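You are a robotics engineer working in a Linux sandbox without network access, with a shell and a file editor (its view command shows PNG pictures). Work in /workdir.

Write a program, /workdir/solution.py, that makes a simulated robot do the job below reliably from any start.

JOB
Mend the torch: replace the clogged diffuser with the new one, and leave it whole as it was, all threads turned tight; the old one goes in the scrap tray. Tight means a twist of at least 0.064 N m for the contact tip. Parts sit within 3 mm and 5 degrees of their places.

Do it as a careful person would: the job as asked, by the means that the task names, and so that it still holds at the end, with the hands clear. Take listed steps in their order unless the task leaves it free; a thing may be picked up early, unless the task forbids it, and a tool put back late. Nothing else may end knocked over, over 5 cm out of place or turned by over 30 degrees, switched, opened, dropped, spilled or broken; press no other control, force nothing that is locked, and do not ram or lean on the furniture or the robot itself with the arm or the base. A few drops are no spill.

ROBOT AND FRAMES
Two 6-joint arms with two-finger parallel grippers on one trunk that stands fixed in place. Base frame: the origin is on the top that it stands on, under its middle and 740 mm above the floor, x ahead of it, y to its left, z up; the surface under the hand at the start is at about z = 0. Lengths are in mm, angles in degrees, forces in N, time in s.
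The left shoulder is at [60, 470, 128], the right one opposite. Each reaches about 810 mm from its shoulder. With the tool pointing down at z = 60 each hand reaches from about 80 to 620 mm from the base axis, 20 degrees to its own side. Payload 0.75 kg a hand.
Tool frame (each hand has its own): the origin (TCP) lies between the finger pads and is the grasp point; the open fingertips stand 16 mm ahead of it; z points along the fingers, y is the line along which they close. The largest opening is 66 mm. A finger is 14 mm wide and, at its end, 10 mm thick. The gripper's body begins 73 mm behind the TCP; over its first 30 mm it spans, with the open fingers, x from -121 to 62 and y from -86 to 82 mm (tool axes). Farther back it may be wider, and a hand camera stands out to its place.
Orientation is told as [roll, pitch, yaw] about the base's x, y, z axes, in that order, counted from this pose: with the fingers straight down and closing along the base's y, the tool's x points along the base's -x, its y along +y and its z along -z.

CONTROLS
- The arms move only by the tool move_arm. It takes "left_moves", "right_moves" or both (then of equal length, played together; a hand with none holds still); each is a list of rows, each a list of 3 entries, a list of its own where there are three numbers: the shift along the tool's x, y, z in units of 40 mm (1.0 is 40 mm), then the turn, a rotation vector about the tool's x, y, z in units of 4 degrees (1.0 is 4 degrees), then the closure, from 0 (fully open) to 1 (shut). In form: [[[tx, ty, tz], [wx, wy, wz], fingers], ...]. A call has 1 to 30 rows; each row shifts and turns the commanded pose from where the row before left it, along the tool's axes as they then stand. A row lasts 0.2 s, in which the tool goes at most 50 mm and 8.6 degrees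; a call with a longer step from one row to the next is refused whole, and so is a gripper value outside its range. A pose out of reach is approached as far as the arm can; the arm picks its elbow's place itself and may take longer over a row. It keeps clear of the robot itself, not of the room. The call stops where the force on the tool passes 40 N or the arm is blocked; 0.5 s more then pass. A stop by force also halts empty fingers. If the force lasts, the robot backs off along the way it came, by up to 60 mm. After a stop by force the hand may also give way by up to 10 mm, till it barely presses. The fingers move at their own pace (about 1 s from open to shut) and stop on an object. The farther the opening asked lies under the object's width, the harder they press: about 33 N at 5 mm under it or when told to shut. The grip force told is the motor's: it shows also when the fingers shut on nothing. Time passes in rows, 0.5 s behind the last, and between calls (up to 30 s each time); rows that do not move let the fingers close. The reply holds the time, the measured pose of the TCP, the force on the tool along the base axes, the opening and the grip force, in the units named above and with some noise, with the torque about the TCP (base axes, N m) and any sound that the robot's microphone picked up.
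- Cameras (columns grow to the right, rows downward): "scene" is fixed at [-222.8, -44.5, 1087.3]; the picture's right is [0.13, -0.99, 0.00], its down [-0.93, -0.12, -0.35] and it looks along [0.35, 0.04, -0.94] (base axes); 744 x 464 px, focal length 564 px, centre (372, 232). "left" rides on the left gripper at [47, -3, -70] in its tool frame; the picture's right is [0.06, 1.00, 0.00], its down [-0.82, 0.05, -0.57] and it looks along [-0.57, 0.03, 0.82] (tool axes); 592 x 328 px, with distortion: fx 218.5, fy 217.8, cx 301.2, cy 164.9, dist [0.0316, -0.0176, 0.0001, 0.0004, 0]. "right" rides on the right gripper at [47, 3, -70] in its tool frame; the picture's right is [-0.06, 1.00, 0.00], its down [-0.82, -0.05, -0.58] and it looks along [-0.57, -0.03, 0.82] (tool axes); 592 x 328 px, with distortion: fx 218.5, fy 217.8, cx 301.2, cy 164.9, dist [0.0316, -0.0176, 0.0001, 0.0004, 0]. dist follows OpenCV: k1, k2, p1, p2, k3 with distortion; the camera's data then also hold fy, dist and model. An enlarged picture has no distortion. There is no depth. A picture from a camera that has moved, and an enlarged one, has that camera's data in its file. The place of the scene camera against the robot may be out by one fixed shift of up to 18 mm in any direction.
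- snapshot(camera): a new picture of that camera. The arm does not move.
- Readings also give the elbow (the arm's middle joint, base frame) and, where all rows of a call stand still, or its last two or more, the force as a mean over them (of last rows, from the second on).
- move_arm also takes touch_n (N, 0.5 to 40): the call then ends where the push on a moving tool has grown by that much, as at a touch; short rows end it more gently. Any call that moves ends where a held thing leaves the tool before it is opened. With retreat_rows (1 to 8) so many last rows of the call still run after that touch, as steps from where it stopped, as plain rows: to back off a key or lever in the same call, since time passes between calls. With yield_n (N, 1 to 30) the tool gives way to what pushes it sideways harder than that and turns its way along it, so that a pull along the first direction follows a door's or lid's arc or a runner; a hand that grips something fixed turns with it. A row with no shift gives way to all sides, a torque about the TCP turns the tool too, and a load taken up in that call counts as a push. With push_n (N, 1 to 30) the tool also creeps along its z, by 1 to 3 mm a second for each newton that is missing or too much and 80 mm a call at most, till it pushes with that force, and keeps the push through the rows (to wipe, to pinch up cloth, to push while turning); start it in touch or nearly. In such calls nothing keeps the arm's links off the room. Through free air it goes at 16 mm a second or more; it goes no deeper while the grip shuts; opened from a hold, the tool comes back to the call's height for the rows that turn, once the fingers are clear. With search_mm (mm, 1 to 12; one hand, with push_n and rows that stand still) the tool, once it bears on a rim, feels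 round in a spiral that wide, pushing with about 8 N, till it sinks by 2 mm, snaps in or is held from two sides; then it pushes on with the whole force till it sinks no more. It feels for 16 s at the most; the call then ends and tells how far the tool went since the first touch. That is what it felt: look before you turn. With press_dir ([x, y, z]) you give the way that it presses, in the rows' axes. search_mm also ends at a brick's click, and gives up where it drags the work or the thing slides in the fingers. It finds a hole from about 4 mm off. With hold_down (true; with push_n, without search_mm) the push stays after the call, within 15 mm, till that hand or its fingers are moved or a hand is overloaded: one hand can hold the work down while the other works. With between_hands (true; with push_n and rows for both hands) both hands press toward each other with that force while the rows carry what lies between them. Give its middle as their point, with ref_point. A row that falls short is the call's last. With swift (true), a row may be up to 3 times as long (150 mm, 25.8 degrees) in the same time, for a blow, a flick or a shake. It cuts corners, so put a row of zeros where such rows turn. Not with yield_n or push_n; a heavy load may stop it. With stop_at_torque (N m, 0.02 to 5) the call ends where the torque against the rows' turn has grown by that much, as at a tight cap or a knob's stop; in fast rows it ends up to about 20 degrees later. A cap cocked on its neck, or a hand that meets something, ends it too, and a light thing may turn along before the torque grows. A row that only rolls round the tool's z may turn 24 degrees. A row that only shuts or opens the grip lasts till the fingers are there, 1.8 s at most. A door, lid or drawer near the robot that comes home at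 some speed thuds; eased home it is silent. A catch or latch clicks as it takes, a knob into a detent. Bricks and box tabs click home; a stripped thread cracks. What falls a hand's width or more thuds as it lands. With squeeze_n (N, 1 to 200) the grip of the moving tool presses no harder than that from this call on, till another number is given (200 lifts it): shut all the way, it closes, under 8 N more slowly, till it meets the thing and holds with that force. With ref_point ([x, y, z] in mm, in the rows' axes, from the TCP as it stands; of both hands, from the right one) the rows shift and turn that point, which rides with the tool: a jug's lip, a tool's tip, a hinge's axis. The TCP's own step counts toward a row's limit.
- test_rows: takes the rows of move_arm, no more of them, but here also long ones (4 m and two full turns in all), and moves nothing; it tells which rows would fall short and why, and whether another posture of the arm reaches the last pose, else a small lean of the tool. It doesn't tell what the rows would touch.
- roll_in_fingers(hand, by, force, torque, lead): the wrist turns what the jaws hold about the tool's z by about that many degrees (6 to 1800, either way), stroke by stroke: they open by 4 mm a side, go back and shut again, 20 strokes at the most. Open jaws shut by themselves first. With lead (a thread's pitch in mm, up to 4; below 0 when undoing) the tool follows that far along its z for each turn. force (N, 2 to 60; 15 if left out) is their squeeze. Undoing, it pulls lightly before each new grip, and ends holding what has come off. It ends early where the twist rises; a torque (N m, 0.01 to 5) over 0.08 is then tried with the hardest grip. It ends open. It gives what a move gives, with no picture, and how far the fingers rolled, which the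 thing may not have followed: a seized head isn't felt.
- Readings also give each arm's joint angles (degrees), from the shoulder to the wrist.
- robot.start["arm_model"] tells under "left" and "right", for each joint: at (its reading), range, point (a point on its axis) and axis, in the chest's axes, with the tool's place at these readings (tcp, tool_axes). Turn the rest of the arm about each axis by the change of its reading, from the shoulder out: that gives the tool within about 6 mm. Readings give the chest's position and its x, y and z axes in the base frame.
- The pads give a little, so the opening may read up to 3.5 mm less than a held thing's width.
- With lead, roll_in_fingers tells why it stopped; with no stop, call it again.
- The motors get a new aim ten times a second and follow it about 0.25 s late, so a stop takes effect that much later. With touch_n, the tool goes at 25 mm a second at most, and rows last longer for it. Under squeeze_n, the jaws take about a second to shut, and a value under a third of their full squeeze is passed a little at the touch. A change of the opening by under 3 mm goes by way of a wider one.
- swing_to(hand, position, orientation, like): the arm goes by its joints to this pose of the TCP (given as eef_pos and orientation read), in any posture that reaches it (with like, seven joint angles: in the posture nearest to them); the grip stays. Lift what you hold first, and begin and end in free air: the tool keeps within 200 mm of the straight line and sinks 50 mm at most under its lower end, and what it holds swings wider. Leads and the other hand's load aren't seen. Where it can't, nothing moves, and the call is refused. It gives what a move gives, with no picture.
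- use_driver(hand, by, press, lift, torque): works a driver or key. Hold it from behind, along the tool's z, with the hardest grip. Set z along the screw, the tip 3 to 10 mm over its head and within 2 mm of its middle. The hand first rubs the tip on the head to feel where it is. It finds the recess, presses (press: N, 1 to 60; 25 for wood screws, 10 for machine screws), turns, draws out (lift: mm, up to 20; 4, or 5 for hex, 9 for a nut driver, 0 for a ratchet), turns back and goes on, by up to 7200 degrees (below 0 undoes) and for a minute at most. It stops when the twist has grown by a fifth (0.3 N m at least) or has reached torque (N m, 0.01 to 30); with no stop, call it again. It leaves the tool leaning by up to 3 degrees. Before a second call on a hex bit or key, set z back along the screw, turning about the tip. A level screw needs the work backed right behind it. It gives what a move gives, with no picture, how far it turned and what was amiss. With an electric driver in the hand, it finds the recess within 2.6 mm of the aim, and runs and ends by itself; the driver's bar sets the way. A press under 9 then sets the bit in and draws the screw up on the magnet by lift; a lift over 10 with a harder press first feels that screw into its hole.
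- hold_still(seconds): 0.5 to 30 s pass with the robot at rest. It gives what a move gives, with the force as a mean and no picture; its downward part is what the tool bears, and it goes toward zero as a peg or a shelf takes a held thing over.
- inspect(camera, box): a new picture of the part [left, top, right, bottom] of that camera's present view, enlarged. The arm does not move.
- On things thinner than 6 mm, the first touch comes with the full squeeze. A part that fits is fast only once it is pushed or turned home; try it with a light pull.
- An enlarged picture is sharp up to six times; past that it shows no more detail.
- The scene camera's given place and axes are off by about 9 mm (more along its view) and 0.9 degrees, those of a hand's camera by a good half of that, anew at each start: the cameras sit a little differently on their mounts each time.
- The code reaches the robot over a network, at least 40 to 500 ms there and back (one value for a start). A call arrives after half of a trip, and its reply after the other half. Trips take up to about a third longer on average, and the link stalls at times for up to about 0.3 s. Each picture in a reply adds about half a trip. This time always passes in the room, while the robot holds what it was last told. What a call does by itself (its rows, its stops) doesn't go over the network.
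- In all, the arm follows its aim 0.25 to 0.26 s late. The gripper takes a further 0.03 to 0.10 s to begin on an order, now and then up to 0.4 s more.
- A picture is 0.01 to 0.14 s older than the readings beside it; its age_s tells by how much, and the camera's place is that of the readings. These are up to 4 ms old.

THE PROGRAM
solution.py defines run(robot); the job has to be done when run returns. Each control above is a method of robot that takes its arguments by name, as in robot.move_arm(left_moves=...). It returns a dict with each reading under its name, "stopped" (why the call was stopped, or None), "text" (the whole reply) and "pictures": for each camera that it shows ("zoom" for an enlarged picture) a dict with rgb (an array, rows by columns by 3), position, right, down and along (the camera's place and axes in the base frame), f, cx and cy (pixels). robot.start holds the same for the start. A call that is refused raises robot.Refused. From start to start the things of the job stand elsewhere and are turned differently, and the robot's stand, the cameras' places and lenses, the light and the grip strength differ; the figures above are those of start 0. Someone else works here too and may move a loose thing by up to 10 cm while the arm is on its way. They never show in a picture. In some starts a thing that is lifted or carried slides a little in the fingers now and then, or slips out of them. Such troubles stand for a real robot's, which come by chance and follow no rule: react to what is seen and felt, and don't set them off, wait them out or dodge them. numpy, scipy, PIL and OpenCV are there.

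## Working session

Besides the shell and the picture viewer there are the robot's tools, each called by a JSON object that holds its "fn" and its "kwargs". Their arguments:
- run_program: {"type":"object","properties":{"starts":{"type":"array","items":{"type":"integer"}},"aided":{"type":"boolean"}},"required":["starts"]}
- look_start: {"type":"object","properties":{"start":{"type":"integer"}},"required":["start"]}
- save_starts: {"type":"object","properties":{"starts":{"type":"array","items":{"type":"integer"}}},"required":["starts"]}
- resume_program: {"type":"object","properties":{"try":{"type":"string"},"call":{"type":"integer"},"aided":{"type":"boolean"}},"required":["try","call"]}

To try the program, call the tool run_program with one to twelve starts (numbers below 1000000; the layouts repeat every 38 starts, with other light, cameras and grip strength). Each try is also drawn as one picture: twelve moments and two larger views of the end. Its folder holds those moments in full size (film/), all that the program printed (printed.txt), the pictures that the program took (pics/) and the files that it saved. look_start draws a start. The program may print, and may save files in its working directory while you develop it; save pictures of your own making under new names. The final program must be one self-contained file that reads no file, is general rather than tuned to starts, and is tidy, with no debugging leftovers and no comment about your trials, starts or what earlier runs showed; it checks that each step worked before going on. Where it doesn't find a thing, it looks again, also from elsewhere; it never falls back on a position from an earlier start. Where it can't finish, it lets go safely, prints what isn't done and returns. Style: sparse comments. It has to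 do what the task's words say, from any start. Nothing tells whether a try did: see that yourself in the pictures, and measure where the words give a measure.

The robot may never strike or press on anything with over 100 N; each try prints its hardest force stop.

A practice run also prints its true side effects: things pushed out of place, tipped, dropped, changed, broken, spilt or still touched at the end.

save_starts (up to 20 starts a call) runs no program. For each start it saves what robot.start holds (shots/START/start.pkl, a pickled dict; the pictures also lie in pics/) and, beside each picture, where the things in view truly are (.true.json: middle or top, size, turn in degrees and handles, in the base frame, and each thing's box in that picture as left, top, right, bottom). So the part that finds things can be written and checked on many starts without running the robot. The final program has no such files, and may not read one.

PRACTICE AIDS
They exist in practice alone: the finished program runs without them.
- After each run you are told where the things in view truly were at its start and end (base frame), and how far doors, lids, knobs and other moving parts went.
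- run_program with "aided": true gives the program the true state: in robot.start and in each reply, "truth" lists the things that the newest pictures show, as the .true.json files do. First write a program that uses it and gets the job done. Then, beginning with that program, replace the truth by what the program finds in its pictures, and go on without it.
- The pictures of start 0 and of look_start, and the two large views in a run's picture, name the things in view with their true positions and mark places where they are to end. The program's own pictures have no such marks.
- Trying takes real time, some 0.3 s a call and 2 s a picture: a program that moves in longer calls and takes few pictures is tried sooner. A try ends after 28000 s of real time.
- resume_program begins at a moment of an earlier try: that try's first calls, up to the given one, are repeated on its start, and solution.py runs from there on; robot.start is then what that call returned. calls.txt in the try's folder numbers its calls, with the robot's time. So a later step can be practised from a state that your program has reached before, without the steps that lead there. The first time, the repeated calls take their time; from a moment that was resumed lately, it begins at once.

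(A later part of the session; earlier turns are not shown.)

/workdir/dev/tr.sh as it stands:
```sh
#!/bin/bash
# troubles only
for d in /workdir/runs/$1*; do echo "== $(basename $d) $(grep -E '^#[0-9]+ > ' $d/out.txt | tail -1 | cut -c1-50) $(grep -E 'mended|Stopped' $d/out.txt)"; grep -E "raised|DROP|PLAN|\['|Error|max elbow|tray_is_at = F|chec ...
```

```bash
cd /workdir; cat src/i_job.py
```

```text
# ---------------------------------------------------------------- the job

TIGHT = 0.2  # N m as read at the wrist: the least twist asked for, with the joint's friction and a margin
HOME = 2.5  # mm over its seat within which a part counts as home
SLID = 16.0  # mm by which a hold may change before it counts as another one


class Job:
    def __init__(self, robot):
        self.hands = [Hand(robot, name) for name in SIDES]
        self.room = Room(self.hands)
        self.bench = Bench(self.hands, self.room)
        self.plan = Planner(self.room, self.bench)
        self.thread_taken, self.troubles = False, (Failed, robot.Refused)

    def other(self, hand):
        return self.hands[self.hands[0] is hand]

    def make_way(self, hand, *work):
        """Take the hand away from the torch and from these points, unless it is away already."""
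        work = [self.bench.axis(0), *work]
        if min(norm((hand.pose()[:3, 3] - p)[:2]) for p in work) < 250:
            self.room.go(hand, self.plan.waiting_pose(hand, work))

    def rise(self, hand):
        """Back out along the fingers, as far as there is room."""
        poses = [backed(hand.pose(), back) for back in (0, 25, 50, 75)]
        rooms = self.room.clearances(hand, poses, ("post", NOZZLE, TIP, OLD, NEW))
        hand.nudge(poses[int(np.cumprod(rooms >= min(rooms[0] - 3, 10)).sum()) - 1][:3, 3] - poses[0][:3, 3], speed=12)

    def release(self, hand, part):
        hand.open_to(part.opening)
        hand.nudge(-(part.length - part.grip + 45) * hand.pose()[:3, 2], speed=12)

    def grip(self, hand, part, place):
        if abs(hand.shut() - (part.width - 0.5)) > 3:
            self.release(hand, part)
            raise Lost(part, hand)
        hand.take(part, place)

    def keep_grip(self, hand):
        """Plans that were made for a hold are given up once that hold has changed much."""
        if hand.check_grip() > SLID:
            raise Failed(f"the {hand.held.name} has shifted in the fingers")

    # loose parts

    def search(self, hand, part, near):
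        """Find a part that was moved or has fallen."""
        bench = self.bench
        bench.note(part, None)
        if not hand.held:
            hand.open_to(FULL_OPENING)
        self.rise(hand)
        missed_there = part in bench.fitted
        bench.note_fitted(part, None)
        if norm((near - bench.axis(0))[:2]) < 40 and not missed_there and not hand.held and self.seen_on_torch(hand, part):
            return
        self.room.solids["unseen"] = [slab(frame(), (-400, -400, 0), (600, 400, 60))]
        try:
            for looker in (hand, self.other(hand)):
                self.make_way(self.other(looker))
                for _ in chain(bench.outlooks_at(looker, near, 230), bench.outlooks(looker), bench.outlooks(looker, 200.0), bench.outlooks(looker, 50.0)):
                    if bench.find(looker, part, near):
                        return
        finally:
            del self.room.solids["unseen"]
        raise Failed(f"the {part.name} is nowhere to be seen")

    def pick(self, hand, part, place, grasp, opening):
        self.make_way(self.other(hand), place[:3, 3])
        hand.open_to(opening)
        relative, planned = inv(place) @ grasp, middle(part, place)
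        over = part.length - part.grip if upright(place) else 0
        self.room.go(hand, backed(grasp, 65 + over))
        for back, level in ((32 + over, 2.0), (0 if upright(place) else 6, 0.8), (None, 1.0)):
            place = hand.spot(part, [place], 6 if back is None else 14)
            if place is None:
                raise Lost(part, hand)
            if norm(middle(part, place) - planned) > 12:
                self.bench.note(part, place)
                return self.rise(hand)
            if back is not None:
                hand.move(backed(place @ relative, back), 15)
                hand.settle(backed(place @ relative, back), level, 2.5 * level)
        if upright(place):
            hand.settle(place @ relative, 1.0, 2.5)
        else:
            hand.lower(place @ relative, 1.5, 2.0)
        self.grip(hand, part, place)
        self.bench.note(part, None)
        hand.nudge(12 * Z - 35 * hand.pose()[:3, 2], speed=12)
        if hand.check_grip() > SLID and upright(place) and upright(hand.pose() @ hand.grip):
            self.let_down(hand, self.bench.ground(hand.foot()), heading(hand.pose()))

    def fetch(self, hand, part, to_fit=True):
        """Get a loose part into this hand; one that lies awkwardly is first moved."""
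        for _ in range(5):
            if hand.held is part:
                return hand.check_grip()
            place = self.bench.places.get(part)
            if place is None:
                raise Lost(part, hand)
            way, room = self.plan.grasp(hand, part, place, to_fit)
            helpers = [(*self.plan.grasp(h, part, place, False), h) for h in self.hands if not h.held] if room < 4 else []
            other_way, other_room, helper = max(helpers, key=lambda e: e[1], default=(None, -np.inf, None))
            if max(room, other_room) < -6:
                raise Failed(f"there is no room to pick up the {part.name}")
            if room + 2 > other_room:
                self.pick(hand, part, *way)
            else:
                self.pick(helper, part, *other_way)
                if helper.held:
                    self.put_aside(helper, hand)
        raise Failed(f"the {part.name} could not be picked up")

    def set_down(self, hand, p, yaw):
        self.make_way(self.other(hand), p)
        self.room.go(hand, hand.holding_at(p + 45 * Z, yaw))
        self.keep_grip(hand)
        self.let_down(hand, p, yaw)

    def let_down(self, hand, p, yaw):
        part = hand.held
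        hand.move(hand.holding_at(p + 12 * Z, yaw), 15)
        hand.settle(hand.holding_at(p + 9 * Z, yaw), 2, 4, 1)
        hand.lower(hand.holding_at(p, yaw), 2.0, 6.0, 0.0)
        place = hand.pose() @ hand.grip
        place = resting(part, np.r_[middle(part, place)[:2], p[2]], foot_bearing(place))
        self.bench.note(part, place)
        self.release(hand, part)
        place = hand.spot(part, [place], 10)
        if place is None:
            raise Lost(part, hand)
        self.bench.note(part, place)

    def put_aside(self, hand, taker):
        self.set_down(hand, *self.plan.free_spot(hand, taker))

    def over_tray(self, hand):
        """Bring the held part over the tray, wherever that now is; gives the point and heading for it."""
        for _ in range(3):
            spots = apply(self.bench.places["tray"], [(0, 0, 4), (-22, 0, 4), (22, 0, 4)])
            p, yaw, _ = max(((p, *self.plan.put_down(hand, p)) for p in spots), key=lambda way: way[2])
            self.make_way(self.other(hand), p)
            self.room.go(hand, hand.holding_at(p + 60 * Z, yaw))
            if self.bench.tray_is_at(hand, spots[0]):
                return p, yaw
            self.bench.find_again(hand, "tray")
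        raise Failed("the scrap tray is not where it is seen")

    # at the torch

    def round_part(self, part, yaw, raised=None):
        """The pose in which the fingers are round a part on the torch."""
        raised = self.bench.fitted[part] if raised is None else raised
        return pointing_down(self.bench.axis(part.seat + raised + part.grip), yaw)

    def reach_down(self, hand, part, yaw):
        grasp = self.round_part(part, yaw)
        above = backed(grasp, part.length - part.grip + 36)
        self.make_way(self.other(hand))
        hand.open_to(part.opening)
        self.room.go(hand, above)
        self.bench.sight(hand)
        hand.settle(above, 1.2, 5)
        hand.move(grasp, 15)
        hand.settle(grasp, 1.2)
        self.bench.sight(hand)
        hand.settle(grasp, 0.8)

    def grip_on_torch(self, hand, part):
        yaw, _ = self.plan.heading_at_torch(hand, lambda a: self.round_part(part, a), part.mouth - part.seat + 20, part.opening)
        self.reach_down(hand, part, yaw)
        self.grip(hand, part, shifted(self.bench.torch, (part.seat + self.bench.fitted[part]) * Z))
        self.bench.note_fitted(part, None)
        return yaw

    def lift_off(self, hand):
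        """Draw the held part up until it is seen to be clear of the torch, even where it slides in the fingers."""
        part, clear = hand.held, hand.held.mouth + 24
        for _ in range(4):
            hand.nudge((clear - hand.foot()[2]) * Z, speed=9)
            hand.check_grip()
            if hand.foot()[2] > clear - 14:
                return
        self.release(hand, part)
        raise Lost(part, hand)

    def insert(self, hand, end, yaw, force):
        """Thread the held part onto the torch till its foot is at the height end."""
        def at(height, aside=0):
            return hand.holding_at(self.bench.axis(height) + aside, yaw)

        mouth = hand.held.mouth
        self.make_way(self.other(hand))
        self.room.go(hand, at(mouth + 22 + hand.held.length / 4))
        for aside in [0, 0] + [1.1 * turn(a * DEG * Z) @ X for a in (0, 180, 90, 270)]:
            self.bench.sight(hand)
            self.keep_grip(hand)
            hand.move(at(mouth + 9), 10)
            hand.settle(at(mouth + 7), 1, 3, 0.6)
            self.bench.sight(hand)
            hand.settle(at(mouth + 5, aside), 0.4, 3, 0.8)
            if hand.lower(at(end, aside), force) < 2:
                return
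            hand.move(at(mouth + 18), 8)
        raise Failed(f"the {hand.held.name} does not go on")

    def seen_on_torch(self, hand, part):
        above = self.bench.axis(part.mouth + 70)
        yaw, _ = self.plan.heading_at_torch(hand, lambda a: pointing_down(above, a), 0, hand.opening())
        self.make_way(self.other(hand))
        self.room.go(hand, pointing_down(above, yaw))
        self.bench.note_fitted(part, self.bench.height_over_seat(hand, part))
        return part in self.bench.fitted

    def leave_on(self, hand):
        """Let go of the part on the torch; whether it is then seen to be home."""
        part = hand.held
        self.bench.note_fitted(part, 0)
        self.release(hand, part)
        height = self.bench.height_over_seat(hand, part)
        if height is not None and height > HOME:
            self.bench.note_fitted(part, height)
        return height is not None and height <= HOME

    def slip_on(self, hand, part, force):
        bench = self.bench
        if part not in bench.fitted:
            self.fetch(hand, part)
            yaw, _ = self.plan.heading_at_torch(hand, lambda a: hand.holding_at(bench.axis(part.seat), a), part.mouth - part.seat + 20, part.opening)
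            self.insert(hand, part.seat, yaw, force)
            if self.leave_on(hand):
                return
        yaw = self.grip_on_torch(hand, part)
        hand.check_grip()
        felt = hand.lower(hand.holding_at(bench.axis(part.seat), yaw), force + 5)
        if not self.leave_on(hand) and felt > HOME:
            raise Failed(f"the {part.name} does not go home")

    # the thread

    def comes_free(self, hand):
        before = hand.reading()[2, 3]
        hand.nudge(10 * Z, speed=5, rest=2)
        if hand.reading()[2, 3] - before > 3:
            return True
        hand.nudge(-10 * Z)
        return False

    def regrip_tip(self, hand, yaw, out):
        hand.settle(self.round_part(TIP, yaw, float(np.clip(out, 0, THREAD))), 1.2, 2.0, 1.5)
        if not 9 < hand.shut() < 15:
            self.release(hand, TIP)
            raise Lost(TIP, hand)

    def unscrew(self, hand):
        bench = self.bench
        yaw, sweep = self.plan.strokes(hand, lambda a: self.round_part(TIP, a))
        self.reach_down(hand, TIP, yaw)
        for out in bench.fitted[TIP] + np.arange(0, 2 * THREAD, PITCH * sweep / (2 * math.pi)):
            self.regrip_tip(hand, yaw, out)
            hand.roll(sweep, rest=1)
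            before = hand.pose()[2, 3]
            if self.comes_free(hand):
                hand.take(TIP, shifted(bench.torch, (TIP.seat + THREAD + hand.pose()[2, 3] - before) * Z))
                bench.note_fitted(TIP, None)
                return self.lift_off(hand)
            hand.open_to(TIP.opening)
            hand.roll(-sweep)
        self.release(hand, TIP)
        raise Failed("the contact tip does not come out")

    def start_thread(self, hand):
        yaw, sweep = self.plan.strokes(hand, lambda a: hand.holding_at(self.bench.axis(TIP.seat + THREAD), a))
        for _ in range(3):
            self.insert(hand, TIP.seat + THREAD, yaw + sweep, 4.0)
            hand.roll(-sweep, rest=1)
            if not self.comes_free(hand):
                self.bench.note_fitted(TIP, THREAD - PITCH * sweep / (2 * math.pi))
                self.thread_taken = True
                return self.release(hand, TIP)
            self.lift_off(hand)
        raise Failed("the contact tip's thread does not take")

    def screw_home(self, hand):
        """Screw the tip in until it is tight; False if it does not get tight, or does so before it is home."""
        bench = self.bench
        yaw, sweep = self.plan.strokes(hand, lambda a: self.round_part(TIP, a))
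        self.reach_down(hand, TIP, yaw + sweep)
        for out in bench.fitted[TIP] - np.arange(0, 1.6 * THREAD, PITCH * sweep / (2 * math.pi)):
            self.regrip_tip(hand, yaw + sweep, out)
            bench.note_fitted(TIP, max(out, 0))
            if not hand.roll(-sweep, 10 * DEG, stop_at_torque=0.1) and self.tighten(hand):
                self.release(hand, TIP)
                return out < 0.7 * PITCH
            hand.open_to(TIP.opening)
            hand.roll(wrap(yaw + sweep / 2 - heading(hand.pose())) + sweep / 2)
        self.release(hand, TIP)
        return False

    def tighten(self, hand):
        """Turn on by small steps until the thread stands fast against the wrist."""
        for _ in range(16):
            hand.roll(-1.5 * DEG, rest=3)
            if hand.torque() > TIGHT and hand.play([], 4) and hand.torque() > TIGHT:
                return True
        return False

    # the steps, each of which can be taken up again where it broke off

    def look_round(self, hand):
        if self.bench.places.get("tray") is None:
            self.bench.survey()
        if self.bench.places[NEW] is None:
            raise Lost(NEW, hand)

    def take_off_nozzle(self, hand):
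        if NOZZLE in self.bench.fitted:
            self.grip_on_torch(hand, NOZZLE)
            self.lift_off(hand)
        if hand.held:
            self.put_aside(hand, hand)

    def take_out_tip(self, hand):
        if TIP in self.bench.fitted:
            self.unscrew(hand)
        self.make_way(hand, self.bench.places[NEW][:3, 3])

    def scrap_old(self, hand):
        bench = self.bench
        if OLD in bench.fitted:
            self.grip_on_torch(hand, OLD)
            self.lift_off(hand)
        elif hand.held is not OLD and bench.places.get(OLD) is not None and bench.in_tray(middle(OLD, bench.places[OLD])):
            return
        self.fetch(hand, OLD, False)
        self.set_down(hand, *self.over_tray(hand))

    def put_on_new(self, hand):
        self.slip_on(hand, NEW, 5.0)

    def screw_in_tip(self, hand):
        if TIP in self.bench.fitted and not self.thread_taken:
            self.unscrew(hand)
        if TIP not in self.bench.fitted:
            self.thread_taken = False
            hand.play([], 1)
            self.fetch(hand, TIP)
            self.start_thread(hand)
        if not self.screw_home(hand):
            self.thread_taken = False
            raise Failed("the contact tip does not go home tight")

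    def put_on_nozzle(self, hand):
        self.slip_on(hand, NOZZLE, 18.0)

    def persist(self, hand, step):
        lost = None
        for attempts_left in range(6, -1, -1):
            try:
                if lost:
                    self.search(lost.hand, lost.part, lost.near)
                    lost = None
                return step(hand)
            except Failed as trouble:
                if not attempts_left:
                    raise
                if isinstance(trouble, Lost):
                    lost = trouble
                else:
                    self.rise(hand)

    def let_go(self):
        for hand in self.hands:
            try:
                if hand.held:
                    self.put_aside(hand, hand)
                self.rise(hand)
            except self.troubles as trouble:
                print(f"While letting go, {trouble}.")

    def mend(self):
        steps = ["nozzle off", "contact tip out", "clogged diffuser into the tray", "new diffuser on", "contact tip in and tight", "nozzle on", "hands clear"]
        try:
            self.persist(self.hands[0], self.look_round)
            near, far = sorted(self.hands, key=lambda hand: norm(shoulder(hand.side) - self.bench.places["tray"][:3, 3]))
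            for hand, step in ((far, self.take_off_nozzle), (far, self.take_out_tip), (near, self.scrap_old), (near, self.put_on_new),
                               (far, self.screw_in_tip), (far, self.put_on_nozzle), (far, self.make_way)):
                self.persist(hand, step)
                steps.pop(0)
            print("The torch is mended.")
        except self.troubles as trouble:
            print(f"Stopped because {trouble}. Not done: {', '.join(steps)}.")
            self.let_go()


def run(robot):
    Job(robot).mend()
```

View /workdir/pics/t.png

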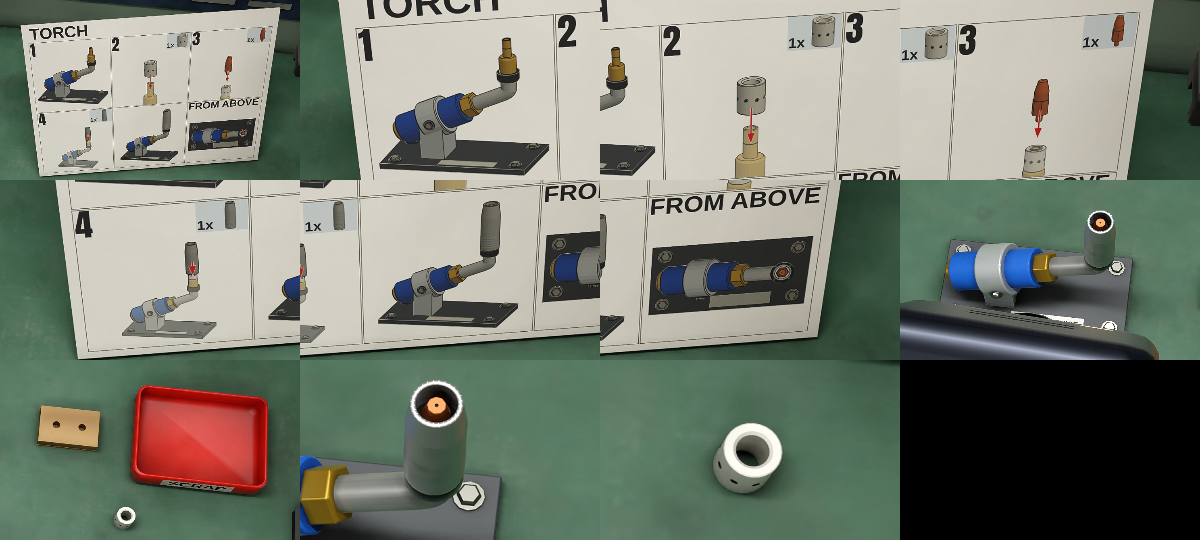

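```bash
cd /workdir; cp -r src src_before_tidy; python3 -m black --version; python3 -m pyflakes --version; python3 -m pycodestyle --version; awk 'length>120 {print FILENAME":"FNR": "length}' src/*.py | wc -l; awk 'length>120 {print FILENAME":"FNR": "$0}' src/*.py; cat dev/ed.py; cat dev/offline.py; cat dev/e0.py; cat dev/runexp.py; cat dev/tr.sh
```

```text
63
src/b_vision.py:14:             maps = cv2.initUndistortRectifyMap(K, np.asarray(pic["dist"], float), None, square, rgb.shape[1::-1], cv2.CV_32FC1)
src/c_models.py:57:     """A part's place with its middle over the point p of the ground: standing, or lying with its foot toward that bearing."""
src/c_models.py:60:     return frame(turn((toward - 90 * DEG) * Z) @ turn(90 * DEG * X), p + part.width / 2 * Z) @ frame(p=-part.length / 2 * Z)
src/c_models.py:78:     for start, end, r, n in ((8, 42, 8.9, 6), (42, 58, 15, 0), (58, 84, 18.6, 8), (84, 112, 24.7, 8), (112, 147, 18.6, 8)):
src/d_hand.py:92:             steps = [np.round(untwist(inv(A) @ B) / spread(40, 4), 5).tolist() for A, B in zip([self.command] + chunk, chunk)]
src/d_hand.py:93:             self.reply = reply = self.robot.move_arm(**{self.name + "_moves": [[d[:3], d[3:], self.closure] for d in steps]}, **options)
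src/d_hand.py:117:         return self.play([self.command @ axis @ frame(turn(angle * i / n * Z)) @ inv(axis) for i in range(1, n + 1)], rest, **options)
src/d_hand.py:142:         """Go straight down toward a pose until the hand bears with that force, and ease off; gives how far over it the hand got."""
src/d_hand.py:204:         fits = [Fit(view, shape, guess @ frame(p=T[:3, 3] @ guess[:3, :3] - guess[:3, 3] @ guess[:3, :3]), spread(6, 0.3), guess=guess)
src/d_hand.py:226:         H = np.column_stack([untwist(inv(guess) @ seen(self.errors + d)) * 1e3 for d in np.diag(FIRST_DOUBT) / 1e3]) / FIRST_DOUBT
src/d_hand.py:250:                  for score, T in slide(view, shape, [inv(view.T) @ place], slack * scale + 8, max(1, round(scale / 1.5)))]
src/d_hand.py:279:             return max(((f.match - 0.012 * gap(self.mount @ f.T, self.grip) ** 0.6, self.mount @ f.T) for f in fits), key=lambda e: e[0])
src/d_hand.py:283:             swung = [eye @ frame(turn(a * DEG * Y), 8 * Z) @ frame(p=(dz - 8) * Z) @ self.grip for a in range(-45, 46, 5) for dz in (0, 12)]
src/d_hand.py:284:             starts = [between_fingers(self.mount @ T) for _, T in slide(view, shape, swung, 30 * zoom, max(1, round(zoom / 1.5)), 8)]
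src/e_room.py:8: GRIPPER = np.array(grid((-20, 20), range(-76, 77, 19), (-83, -93), 10) + grid(range(-111, -30, 20), (-18, 18), (-83, -104, -125), 10)
src/e_room.py:20:     return Solid(lambda P: norm(P - a - np.clip((P - a) @ d / (d @ d), 0, 1)[..., None] * d, axis=-1) - r, np.vstack(corners))
src/e_room.py:40:     return [slab(place, (a, -y, 0), (a + 5, y, z)) for a in (-x, x - 5)] + [slab(place, (-x, a, 0), (x, a + 5, z)) for a in (-y, y - 5)]
src/e_room.py:45:     return [slab(place @ frame(turn(sign * math.atan2(y, z) * X), sign * y * Y), (-x - 5, -4, 0), (x + 5, 4, math.hypot(y, z) + 3))
src/e_room.py:64:     bars = [((0, 0, -WRIST), (0, 0, -90), 45), ((0, -62, -88), (0, 62, -88), 36), ((-95, 0, -102), (35, 0, -88), 42), ((0, 0, -60), (0, 0, 0), 50)]
src/e_room.py:65:     return [capsule(shoulder(hand.side), joint, 40), capsule(joint, wrist, 35)] + [capsule(*apply(T, [a, b]), r) for a, b, r in bars]
src/e_room.py:73:         self.solids = {"mast": [capsule((0, 0, 0), (0, 0, 50), 52), capsule((0, 0, 60), (-10, 0, 110), 36), capsule((0, 0, 90), (-169, 0, 577), 22)],
src/e_room.py:91:             ends = np.vstack([ends, np.c_[apply(hand.grip, np.linspace(r / 2 * Z, (hand.held.length - r / 2) * Z, 5)), np.full(5, r)]])
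src/e_room.py:122:             nodes = [start, goal] + [T for T, c in zip(vias, self.clearances(hand, vias, without)) if c > min(margin, own.min() - 2)]
src/e_room.py:145:             poses += [pointing_down(np.r_[T[:2, 3], z], hand.bearing(T[:3, 3]) + a * DEG, 10 * DEG) for T in (start, goal) for z in (160, 290) for a in (-80, 0, 80)]
src/e_room.py:151:             poses.append(frame(T[:3, :3], p) if self.random.random() < 0.5 else pointing_down(p, yaw, self.random.uniform(0, 25) * DEG))
src/f_search.py:6:     return [(centres[i], labels == i) for i in sorted(range(1, count), key=lambda i: -stats[i, 4])[:60] if stats[i, 4] >= least]
src/f_search.py:53:         weights.append(np.select([own, view.colour("green"), view.colour("black") | (view.covered > 0)], [1, -1, 0], -0.3))
src/f_search.py:62:         points, normals = (np.stack([c * A[:, 0] - s * A[:, 1], s * A[:, 0] + c * A[:, 1], zero + A[:, 2]], -1) for A in (P, N))
src/f_search.py:68:             angle = np.maximum((normals * back).sum(-1), 0) / norm(back, axis=-1) ** 3 * ((uv > 0) & (uv < view.size - 1)).all(-1)
src/f_search.py:80:         tries = np.vstack([best, np.repeat(best, 16, 0) + random.normal(0, scale, (16 * len(best), 3)) * [norm(P, axis=1).mean() / 4, norm(P, axis=1).mean() / 4, 0.25]])
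src/f_search.py:89:     for centre, mask in blobs(cv2.morphologyEx(view.colour("white").astype(np.uint8), cv2.MORPH_CLOSE, np.ones((3, 3))), 4):
src/g_bench.py:3: BODIES = {"tray": ("red", box_faces(TRAY), tray_solids), "block": ("wood", box_faces(BLOCK), lambda place: box_solids(place, BLOCK)),
src/g_bench.py:43:         poses = [T for T, room in zip(poses, self.room.clearances(hand, poses)) if room > 15 and gap(T, hand.pose()) > 40]
src/g_bench.py:73:             if best[0] > 0.72 and all(hand.mount is not hand.told_mount for hand in self.hands) and self.register(seen, best[1]):
src/g_bench.py:103:         specks = np.array([p for view in views for p in white_specks(view) if self.room.gap_at(p + 8 * Z, (NEW, "unseen")) > 6]).reshape(-1, 3)
src/g_bench.py:111:         cells = np.stack(np.meshgrid(np.arange(-400, 600, 5.0), np.arange(-500, 500, 5.0), [0.0], indexing="ij"), -1)[:, :, 0]
src/g_bench.py:123:         for place, low, high, height in ((self.places["tray"], -TRAY / 2, TRAY / 2, 4), (self.torch, (-29, -44), (149, 44), 8)):
src/g_bench.py:136:         return len(i) > 10 and view.colour("green")[i[:, 1], i[:, 0]].mean() < 0.05 and view.colour("red")[i[:, 1], i[:, 0]].mean() > 0.5
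src/g_bench.py:152:             cv2.fillConvexPoly(table, cv2.convexHull(cv2.findNonZero(cv2.erode(green.astype(np.uint8), np.ones((2, 2))))), 1)
src/g_bench.py:158:         odd = cv2.morphologyEx(((table > 0) & (view.covered == 0) & ~plain).astype(np.uint8), cv2.MORPH_CLOSE, np.ones((3, 3)))
src/g_bench.py:196:         fits = [Fit(view, shape, inv(view.T) @ shifted(place, up * Z), spread([0.2, 0.2, 4], 0.3), (2 * zoom, zoom, 3, 2, 1.4, 1))
src/h_plan.py:4:     """Ways to take a loose part, as (penalty, the part's place, pose); to_fit asks for a hold in which it can be stood up."""
src/h_plan.py:7:         return [(abs(a) / 16 + abs(lean) / 3 + up, place, pointing_down(foot + (part.grip + up) * Z, hand.bearing(foot) + a * DEG, lean * DEG))
src/h_plan.py:14:         for a, lean, penalty in ((0, 45, 0), (0, 38, 3)) if to_fit else ((0, 0, 0), (180, 0, 0), (0, 15, 5), (180, 15, 5)):
src/h_plan.py:25:         """Of options (penalty, result, poses), the result whose poses have most room for least penalty, and that room."""
src/h_plan.py:38:         options = [(5 * abs(a), natural + a - sweep / 2, [shifted(pose_at(natural + a + t), up * Z) for t in turns for up in (0, rise / 2, rise)])
src/h_plan.py:43:         """The heading at the strokes' clockwise end, and their sweep: two flats of the hexagon, or one where room is short."""
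src/h_plan.py:52:         options = [(penalty, (place, pose), [backed(pose, back) for back in (0, 30, 65)]) for penalty, place, pose in grasps(hand, part, place, to_fit)]
src/h_plan.py:61:         options = [(abs(a) * 4 + wanted(natural + a), natural + a, [hand.holding_at(p + up * Z, natural + a) for up in (0, 30, 60)])
src/h_plan.py:69:         others = [place[:3, 3] for thing, place in bench.places.items() if place is not None and thing not in BODIES] + [bench.axis(0)]
src/h_plan.py:72:         awkward = sum(np.maximum(np.abs(norm((spots - shoulder(h.side))[:, :2], axis=1) - handy) - 70, 0) for h in {hand, taker})
src/h_plan.py:74:         merit = np.minimum(bare, 90) + 0.3 * np.minimum(apart, 200) - 0.4 * awkward - 0.04 * norm(spots - bench.axis(0), axis=1) - 999 * (bare < 30)
src/h_plan.py:95:         spots = [shoulder(hand.side) * [1, 1, 0] + 290 * turn(a * hand.side * DEG * Z) @ X + z * Z for a in range(15, 146, 10) for z in (140, 220, 315)]
src/h_plan.py:98:         score = 2 * np.minimum(self.room.clearances(hand, poses), 35) + np.minimum(apart, 285) - 0.1 * norm(spots - hand.pose()[:3, 3], axis=1)
src/i_job.py:57:         if norm((near - bench.axis(0))[:2]) < 40 and not missed_there and not hand.held and self.seen_on_torch(hand, part):
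src/i_job.py:63:                 for _ in chain(bench.outlooks_at(looker, near, 230), bench.outlooks(looker), bench.outlooks(looker, 200.0), bench.outlooks(looker, 50.0)):
src/i_job.py:105:             helpers = [(*self.plan.grasp(h, part, place, False), h) for h in self.hands if not h.held] if room < 4 else []
src/i_job.py:173:         yaw, _ = self.plan.heading_at_torch(hand, lambda a: self.round_part(part, a), part.mouth - part.seat + 20, part.opening)
src/i_job.py:232:             yaw, _ = self.plan.heading_at_torch(hand, lambda a: hand.holding_at(bench.axis(part.seat), a), part.mouth - part.seat + 20, part.opening)
src/i_job.py:336:         elif hand.held is not OLD and bench.places.get(OLD) is not None and bench.in_tray(middle(OLD, bench.places[OLD])):
src/i_job.py:385:         steps = ["nozzle off", "contact tip out", "clogged diffuser into the tray", "new diffuser on", "contact tip in and tight", "nozzle on", "hands clear"]
src/i_job.py:388:             near, far = sorted(self.hands, key=lambda hand: norm(shoulder(hand.side) - self.bench.places["tray"][:3, 3]))
src/i_job.py:389:             for hand, step in ((far, self.take_off_nozzle), (far, self.take_out_tip), (near, self.scrap_old), (near, self.put_on_new),
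def sub(f, a, b):
    f = f if '/' in f else __import__('glob').glob('/workdir/src/%s_*.py' % f)[0]
    s = open(f).read(); assert s.count(a) == 1, (f, a[:60], s.count(a)); open(f, 'w').write(s.replace(a, b))
import sys, os, glob, types
def offline(run, n=10**6, path='/workdir/solution.py', fn='exp'):
    d = sorted(glob.glob('/workdir/runs/' + run + '*'))[0]
    m = types.ModuleType('m'); sys.modules['m'] = m; exec(compile(open(path).read(), path, 'exec'), m.__dict__)
    m.REPLAY = (os.path.basename(d), n)
    class End(BaseException): pass
    class Fake:
        start = None
        class Refused(Exception): pass
        def __getattr__(s, k): raise End()
    os.makedirs('/workdir/tmp', exist_ok=True); os.chdir('/workdir/tmp')
    r = m.Rec(Fake())
    try: getattr(m, fn)(r)
    except End: print('(log ended)')
    return m, r
if __name__ == '__main__': offline(sys.argv[1], int(sys.argv[2]) if len(sys.argv) > 2 else 10**6)

main = run
def exp(robot): main(robot)
def run(robot):
    import sys, traceback
    robot = Rec(robot); out = sys.stdout; sys.stdout = open('out.txt', 'w')
    try: exp(robot)
    except Exception as e: traceback.print_exc(file=sys.stdout); out.write('EXC %r\n' % e)
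    finally:
        print('max elbow', [max([0] + [abs(e[3][n + '_elbow'][1]) for e in robot.log if n + '_elbow' in e[3]]) for n in SIDES], 'final', {k: (t['centre'], t['tilt']) for k, t in robot.truth.items() if k in ('new', 'con', 'ste', 'clo')})
        robot.save(); sys.stdout.close(); sys.stdout = out
#!/bin/bash
# troubles only
for d in /workdir/runs/$1*; do echo "== $(basename $d) $(grep -E '^#[0-9]+ > ' $d/out.txt | tail -1 | cut -c1-50) $(grep -E 'mended|Stopped' $d/out.txt)"; grep -E "raised|DROP|PLAN|\['|Error|max elbow|tray_is_at = F|check_grip = (None|[4-9]\.|[1-9][0-9])" $d/out.txt | grep -v -E "heard: (pop|snap)'\]|torque grew" | sed -e 's/^ *//' -e 's/ new\[.*grip/ grip/' -e 's/ con\[.*grip/ grip/'| cut -c1-${W:-200} | head -${N:-12}; done
python3.13: No module named black
python3.13: No module named pyflakes
python3.13: No module named pycodestyle
```

```bash
cd /workdir; cat dev/dbg.py; ls runs | tail -30; du -sh runs; df -h /workdir
```

```text
import pickle, functools
np.set_printoptions(precision=1, suppress=True, linewidth=250)
REPLAY = None
class Rec:
    def __init__(s, robot):
        s.robot = robot; s.start = robot.start; s.Refused = robot.Refused; s.log = []; s.tag = None; s.old = []; s.last = robot.start
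        if REPLAY:
            s.start, log = pickle.load(open('/workdir/runs/%s/log.pkl' % REPLAY[0], 'rb')); s.old = log[:REPLAY[1]]
        DBG['rec'] = s; s.truth = {}; s.said = None
    def __getattr__(s, name):
        def call(**kw):
            if len(s.log) < len(s.old):
                e = s.old[len(s.log)]; assert e[0] == name, (len(s.log), e[0], name); r = e[3]
                if len(s.log) + 1 == len(s.old): print('=== LIVE')
            else: r = getattr(s.robot, name)(**kw)
            s.log.append((name, kw, s.tag, r)); s.last = r
            for t in r.get('truth', []):
                if 'centre' in t: s.truth[t['name'][:3]] = t
            if name == 'move_arm' and extra(r) and extra(r) != s.said: s.said = extra(r); print('  ' * DBG['depth'] + '#%d' % len(s.log), extra(r))
            return r
        return call
    def save(s):
        pickle.dump((s.start, s.log), open('log.pkl', 'wb'))
DBG = dict(depth=0, fits=[], rec=None, save=True)
def truth(r, names=('new', 'con', 'ste', 'clo')):
    return ' '.join('%s%s/%d' % (t['name'][:3], [int(v) for v in t['centre']], t['tilt']) for t in r.get('truth', []) if 'centre' in t and t['name'][:3] in names).replace(', ', ',')
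def extra(r):
    return [l[:110] for l in r['text'].split('\n') if not any(l.startswith(k) for k in ('stops so far','left_','right_','chest','t:','left joints','right joints'))]
def state(h):
    T = h.pose()
    return '%s %s yaw %.0f tilt %s sup %.1f tz %.2f w %.1f%s' % (h.name[0], T[:3,3], math.degrees(heading(T)), np.degrees(T[:2,2]), h.support(), h.torque(), h.opening(), ' foot %s' % h.foot() if h.held else '')
def st(tag, h): print('#%d' % len(h.robot.log), tag, state(h))
def overlay(view, shape, fit, name):
    im = cv2.convertScaleAbs(view.img, alpha=1.2); im[view.covered > 0] = im[view.covered > 0] // 2 + np.uint8([0, 0, 30])
    if fit is not None:
        for u in shape.project(view, fit.T)[2]:
            if abs(u).max() < 2000: cv2.circle(im, (int(u[0]*16), int(u[1]*16)), 12, (255,255,0), -1, cv2.LINE_AA, 4)
    cv2.imwrite(name, im[..., ::-1])
_fit_init = Fit.__init__
def _fit(self, view, shape, *a, **k):
    _fit_init(self, view, shape, *a, **k); DBG['fits'].append((view, shape, self))
Fit.__init__ = _fit
def short(v):
    if isinstance(v, Hand): return v.name[0]
    if isinstance(v, Part): return v.name
    if isinstance(v, np.ndarray): return '%s@%.0f' % (v[:3,3], math.degrees(heading(v)) if v[2,2] < -0.3 else math.degrees(math.atan2(v[1,0], v[0,0]))) + ('/%.0f' % math.degrees(math.acos(min(1, abs(v[2,2])))) if abs(v[2,2]) < .999 else '') if v.shape == (4,4) else str(v)
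    if isinstance(v, (float, np.floating)): return '%.2f' % v
    if isinstance(v, (tuple, list)): return '(' + ','.join(short(x) for x in v[:6]) + ')'
    if isinstance(v, (bool, np.bool_, int, str, type(None))): return str(v)
    return '.'
def trace(cls, names, enter=False):
    for name in names.split():
        if not hasattr(cls, name): continue
        def make(f, name):
            @functools.wraps(f)
            def g(self, *a, **k):
                rec = DBG['rec']; pad = '  ' * DBG['depth']; n0 = len(rec.log) if rec else 0
                if enter: print(pad + '#%d > %s(%s) t=%.0f' % (n0, name, ','.join(short(x) for x in a), max([h.reply['t'] for h in getattr(self, 'hands', [self])])))
                DBG['depth'] += 1; DBG['fits'] = []
                try: r = f(self, *a, **k)
                except Exception as e: print(pad + '#%d %s raised %r' % (len(rec.log), name, e)); raise
                finally: DBG['depth'] -= 1
                if not enter:
                    h = self if isinstance(self, Hand) else next((x for x in a if isinstance(x, Hand)), None); m = ''
                    if DBG['fits']:
                        v, sh, fit = max(DBG['fits'], key=lambda e: e[2].match); m = 'm%.2f/%d ' % (fit.match, fit.count); DBG['fits'] = []
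                        if DBG['save']: overlay(v, sh, fit, 'o%03d.jpg' % len(rec.log))
                        m += truth(rec.last)
                    if name == 'check_grip' and h.held: m += ' grip %s %s' % (h.grip[:3,3], np.degrees(h.grip[:2,2]))
                    print(pad + '#%d %s%s = %s | %s %s' % (len(rec.log), name, '(%s)' % ','.join(short(x) for x in a) if name == 'note' else '', short(r), state(h) if h and name not in QUIET else '', m))
                return r
            return g
        setattr(cls, name, make(getattr(cls, name), name))
QUIET = ('note', 'route', 'heading_at_torch', 'grasp', 'free_spot', 'check_grip', 'calibrate', 'height_over_seat', 'strays', 'find')
trace(Hand, 'sight spot check_grip calibrate lower')
trace(Room, 'route'); trace(Bench, 'note height_over_seat strays tray_is_at'); trace(Bench, 'survey find', True)
trace(Job, 'take_off_nozzle take_out_tip scrap_old slip_on screw_in_tip search pick let_down insert screw_home unscrew seen_on_torch let_go', True)
trace(Planner, 'heading_at_torch grasp free_spot'); trace(Job, 'grip tighten comes_free')
029_start32
029_start33
029_start34
029_start35
029_start36
029_start8
030_start0
030_start1
030_start10
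030_start11
030_start14
030_start16
030_start18
030_start2
030_start3
030_start37
030_start5
030_start7
031_start0
031_start10
031_start12
031_start16
031_start18
031_start2
031_start20
031_start23
031_start4
031_start5
031_start6
031_start7
5.4G	runs
Filesystem      Size  Used Avail Use% Mounted on
/dev/vda        252G  7.5G   74G  10% /
```

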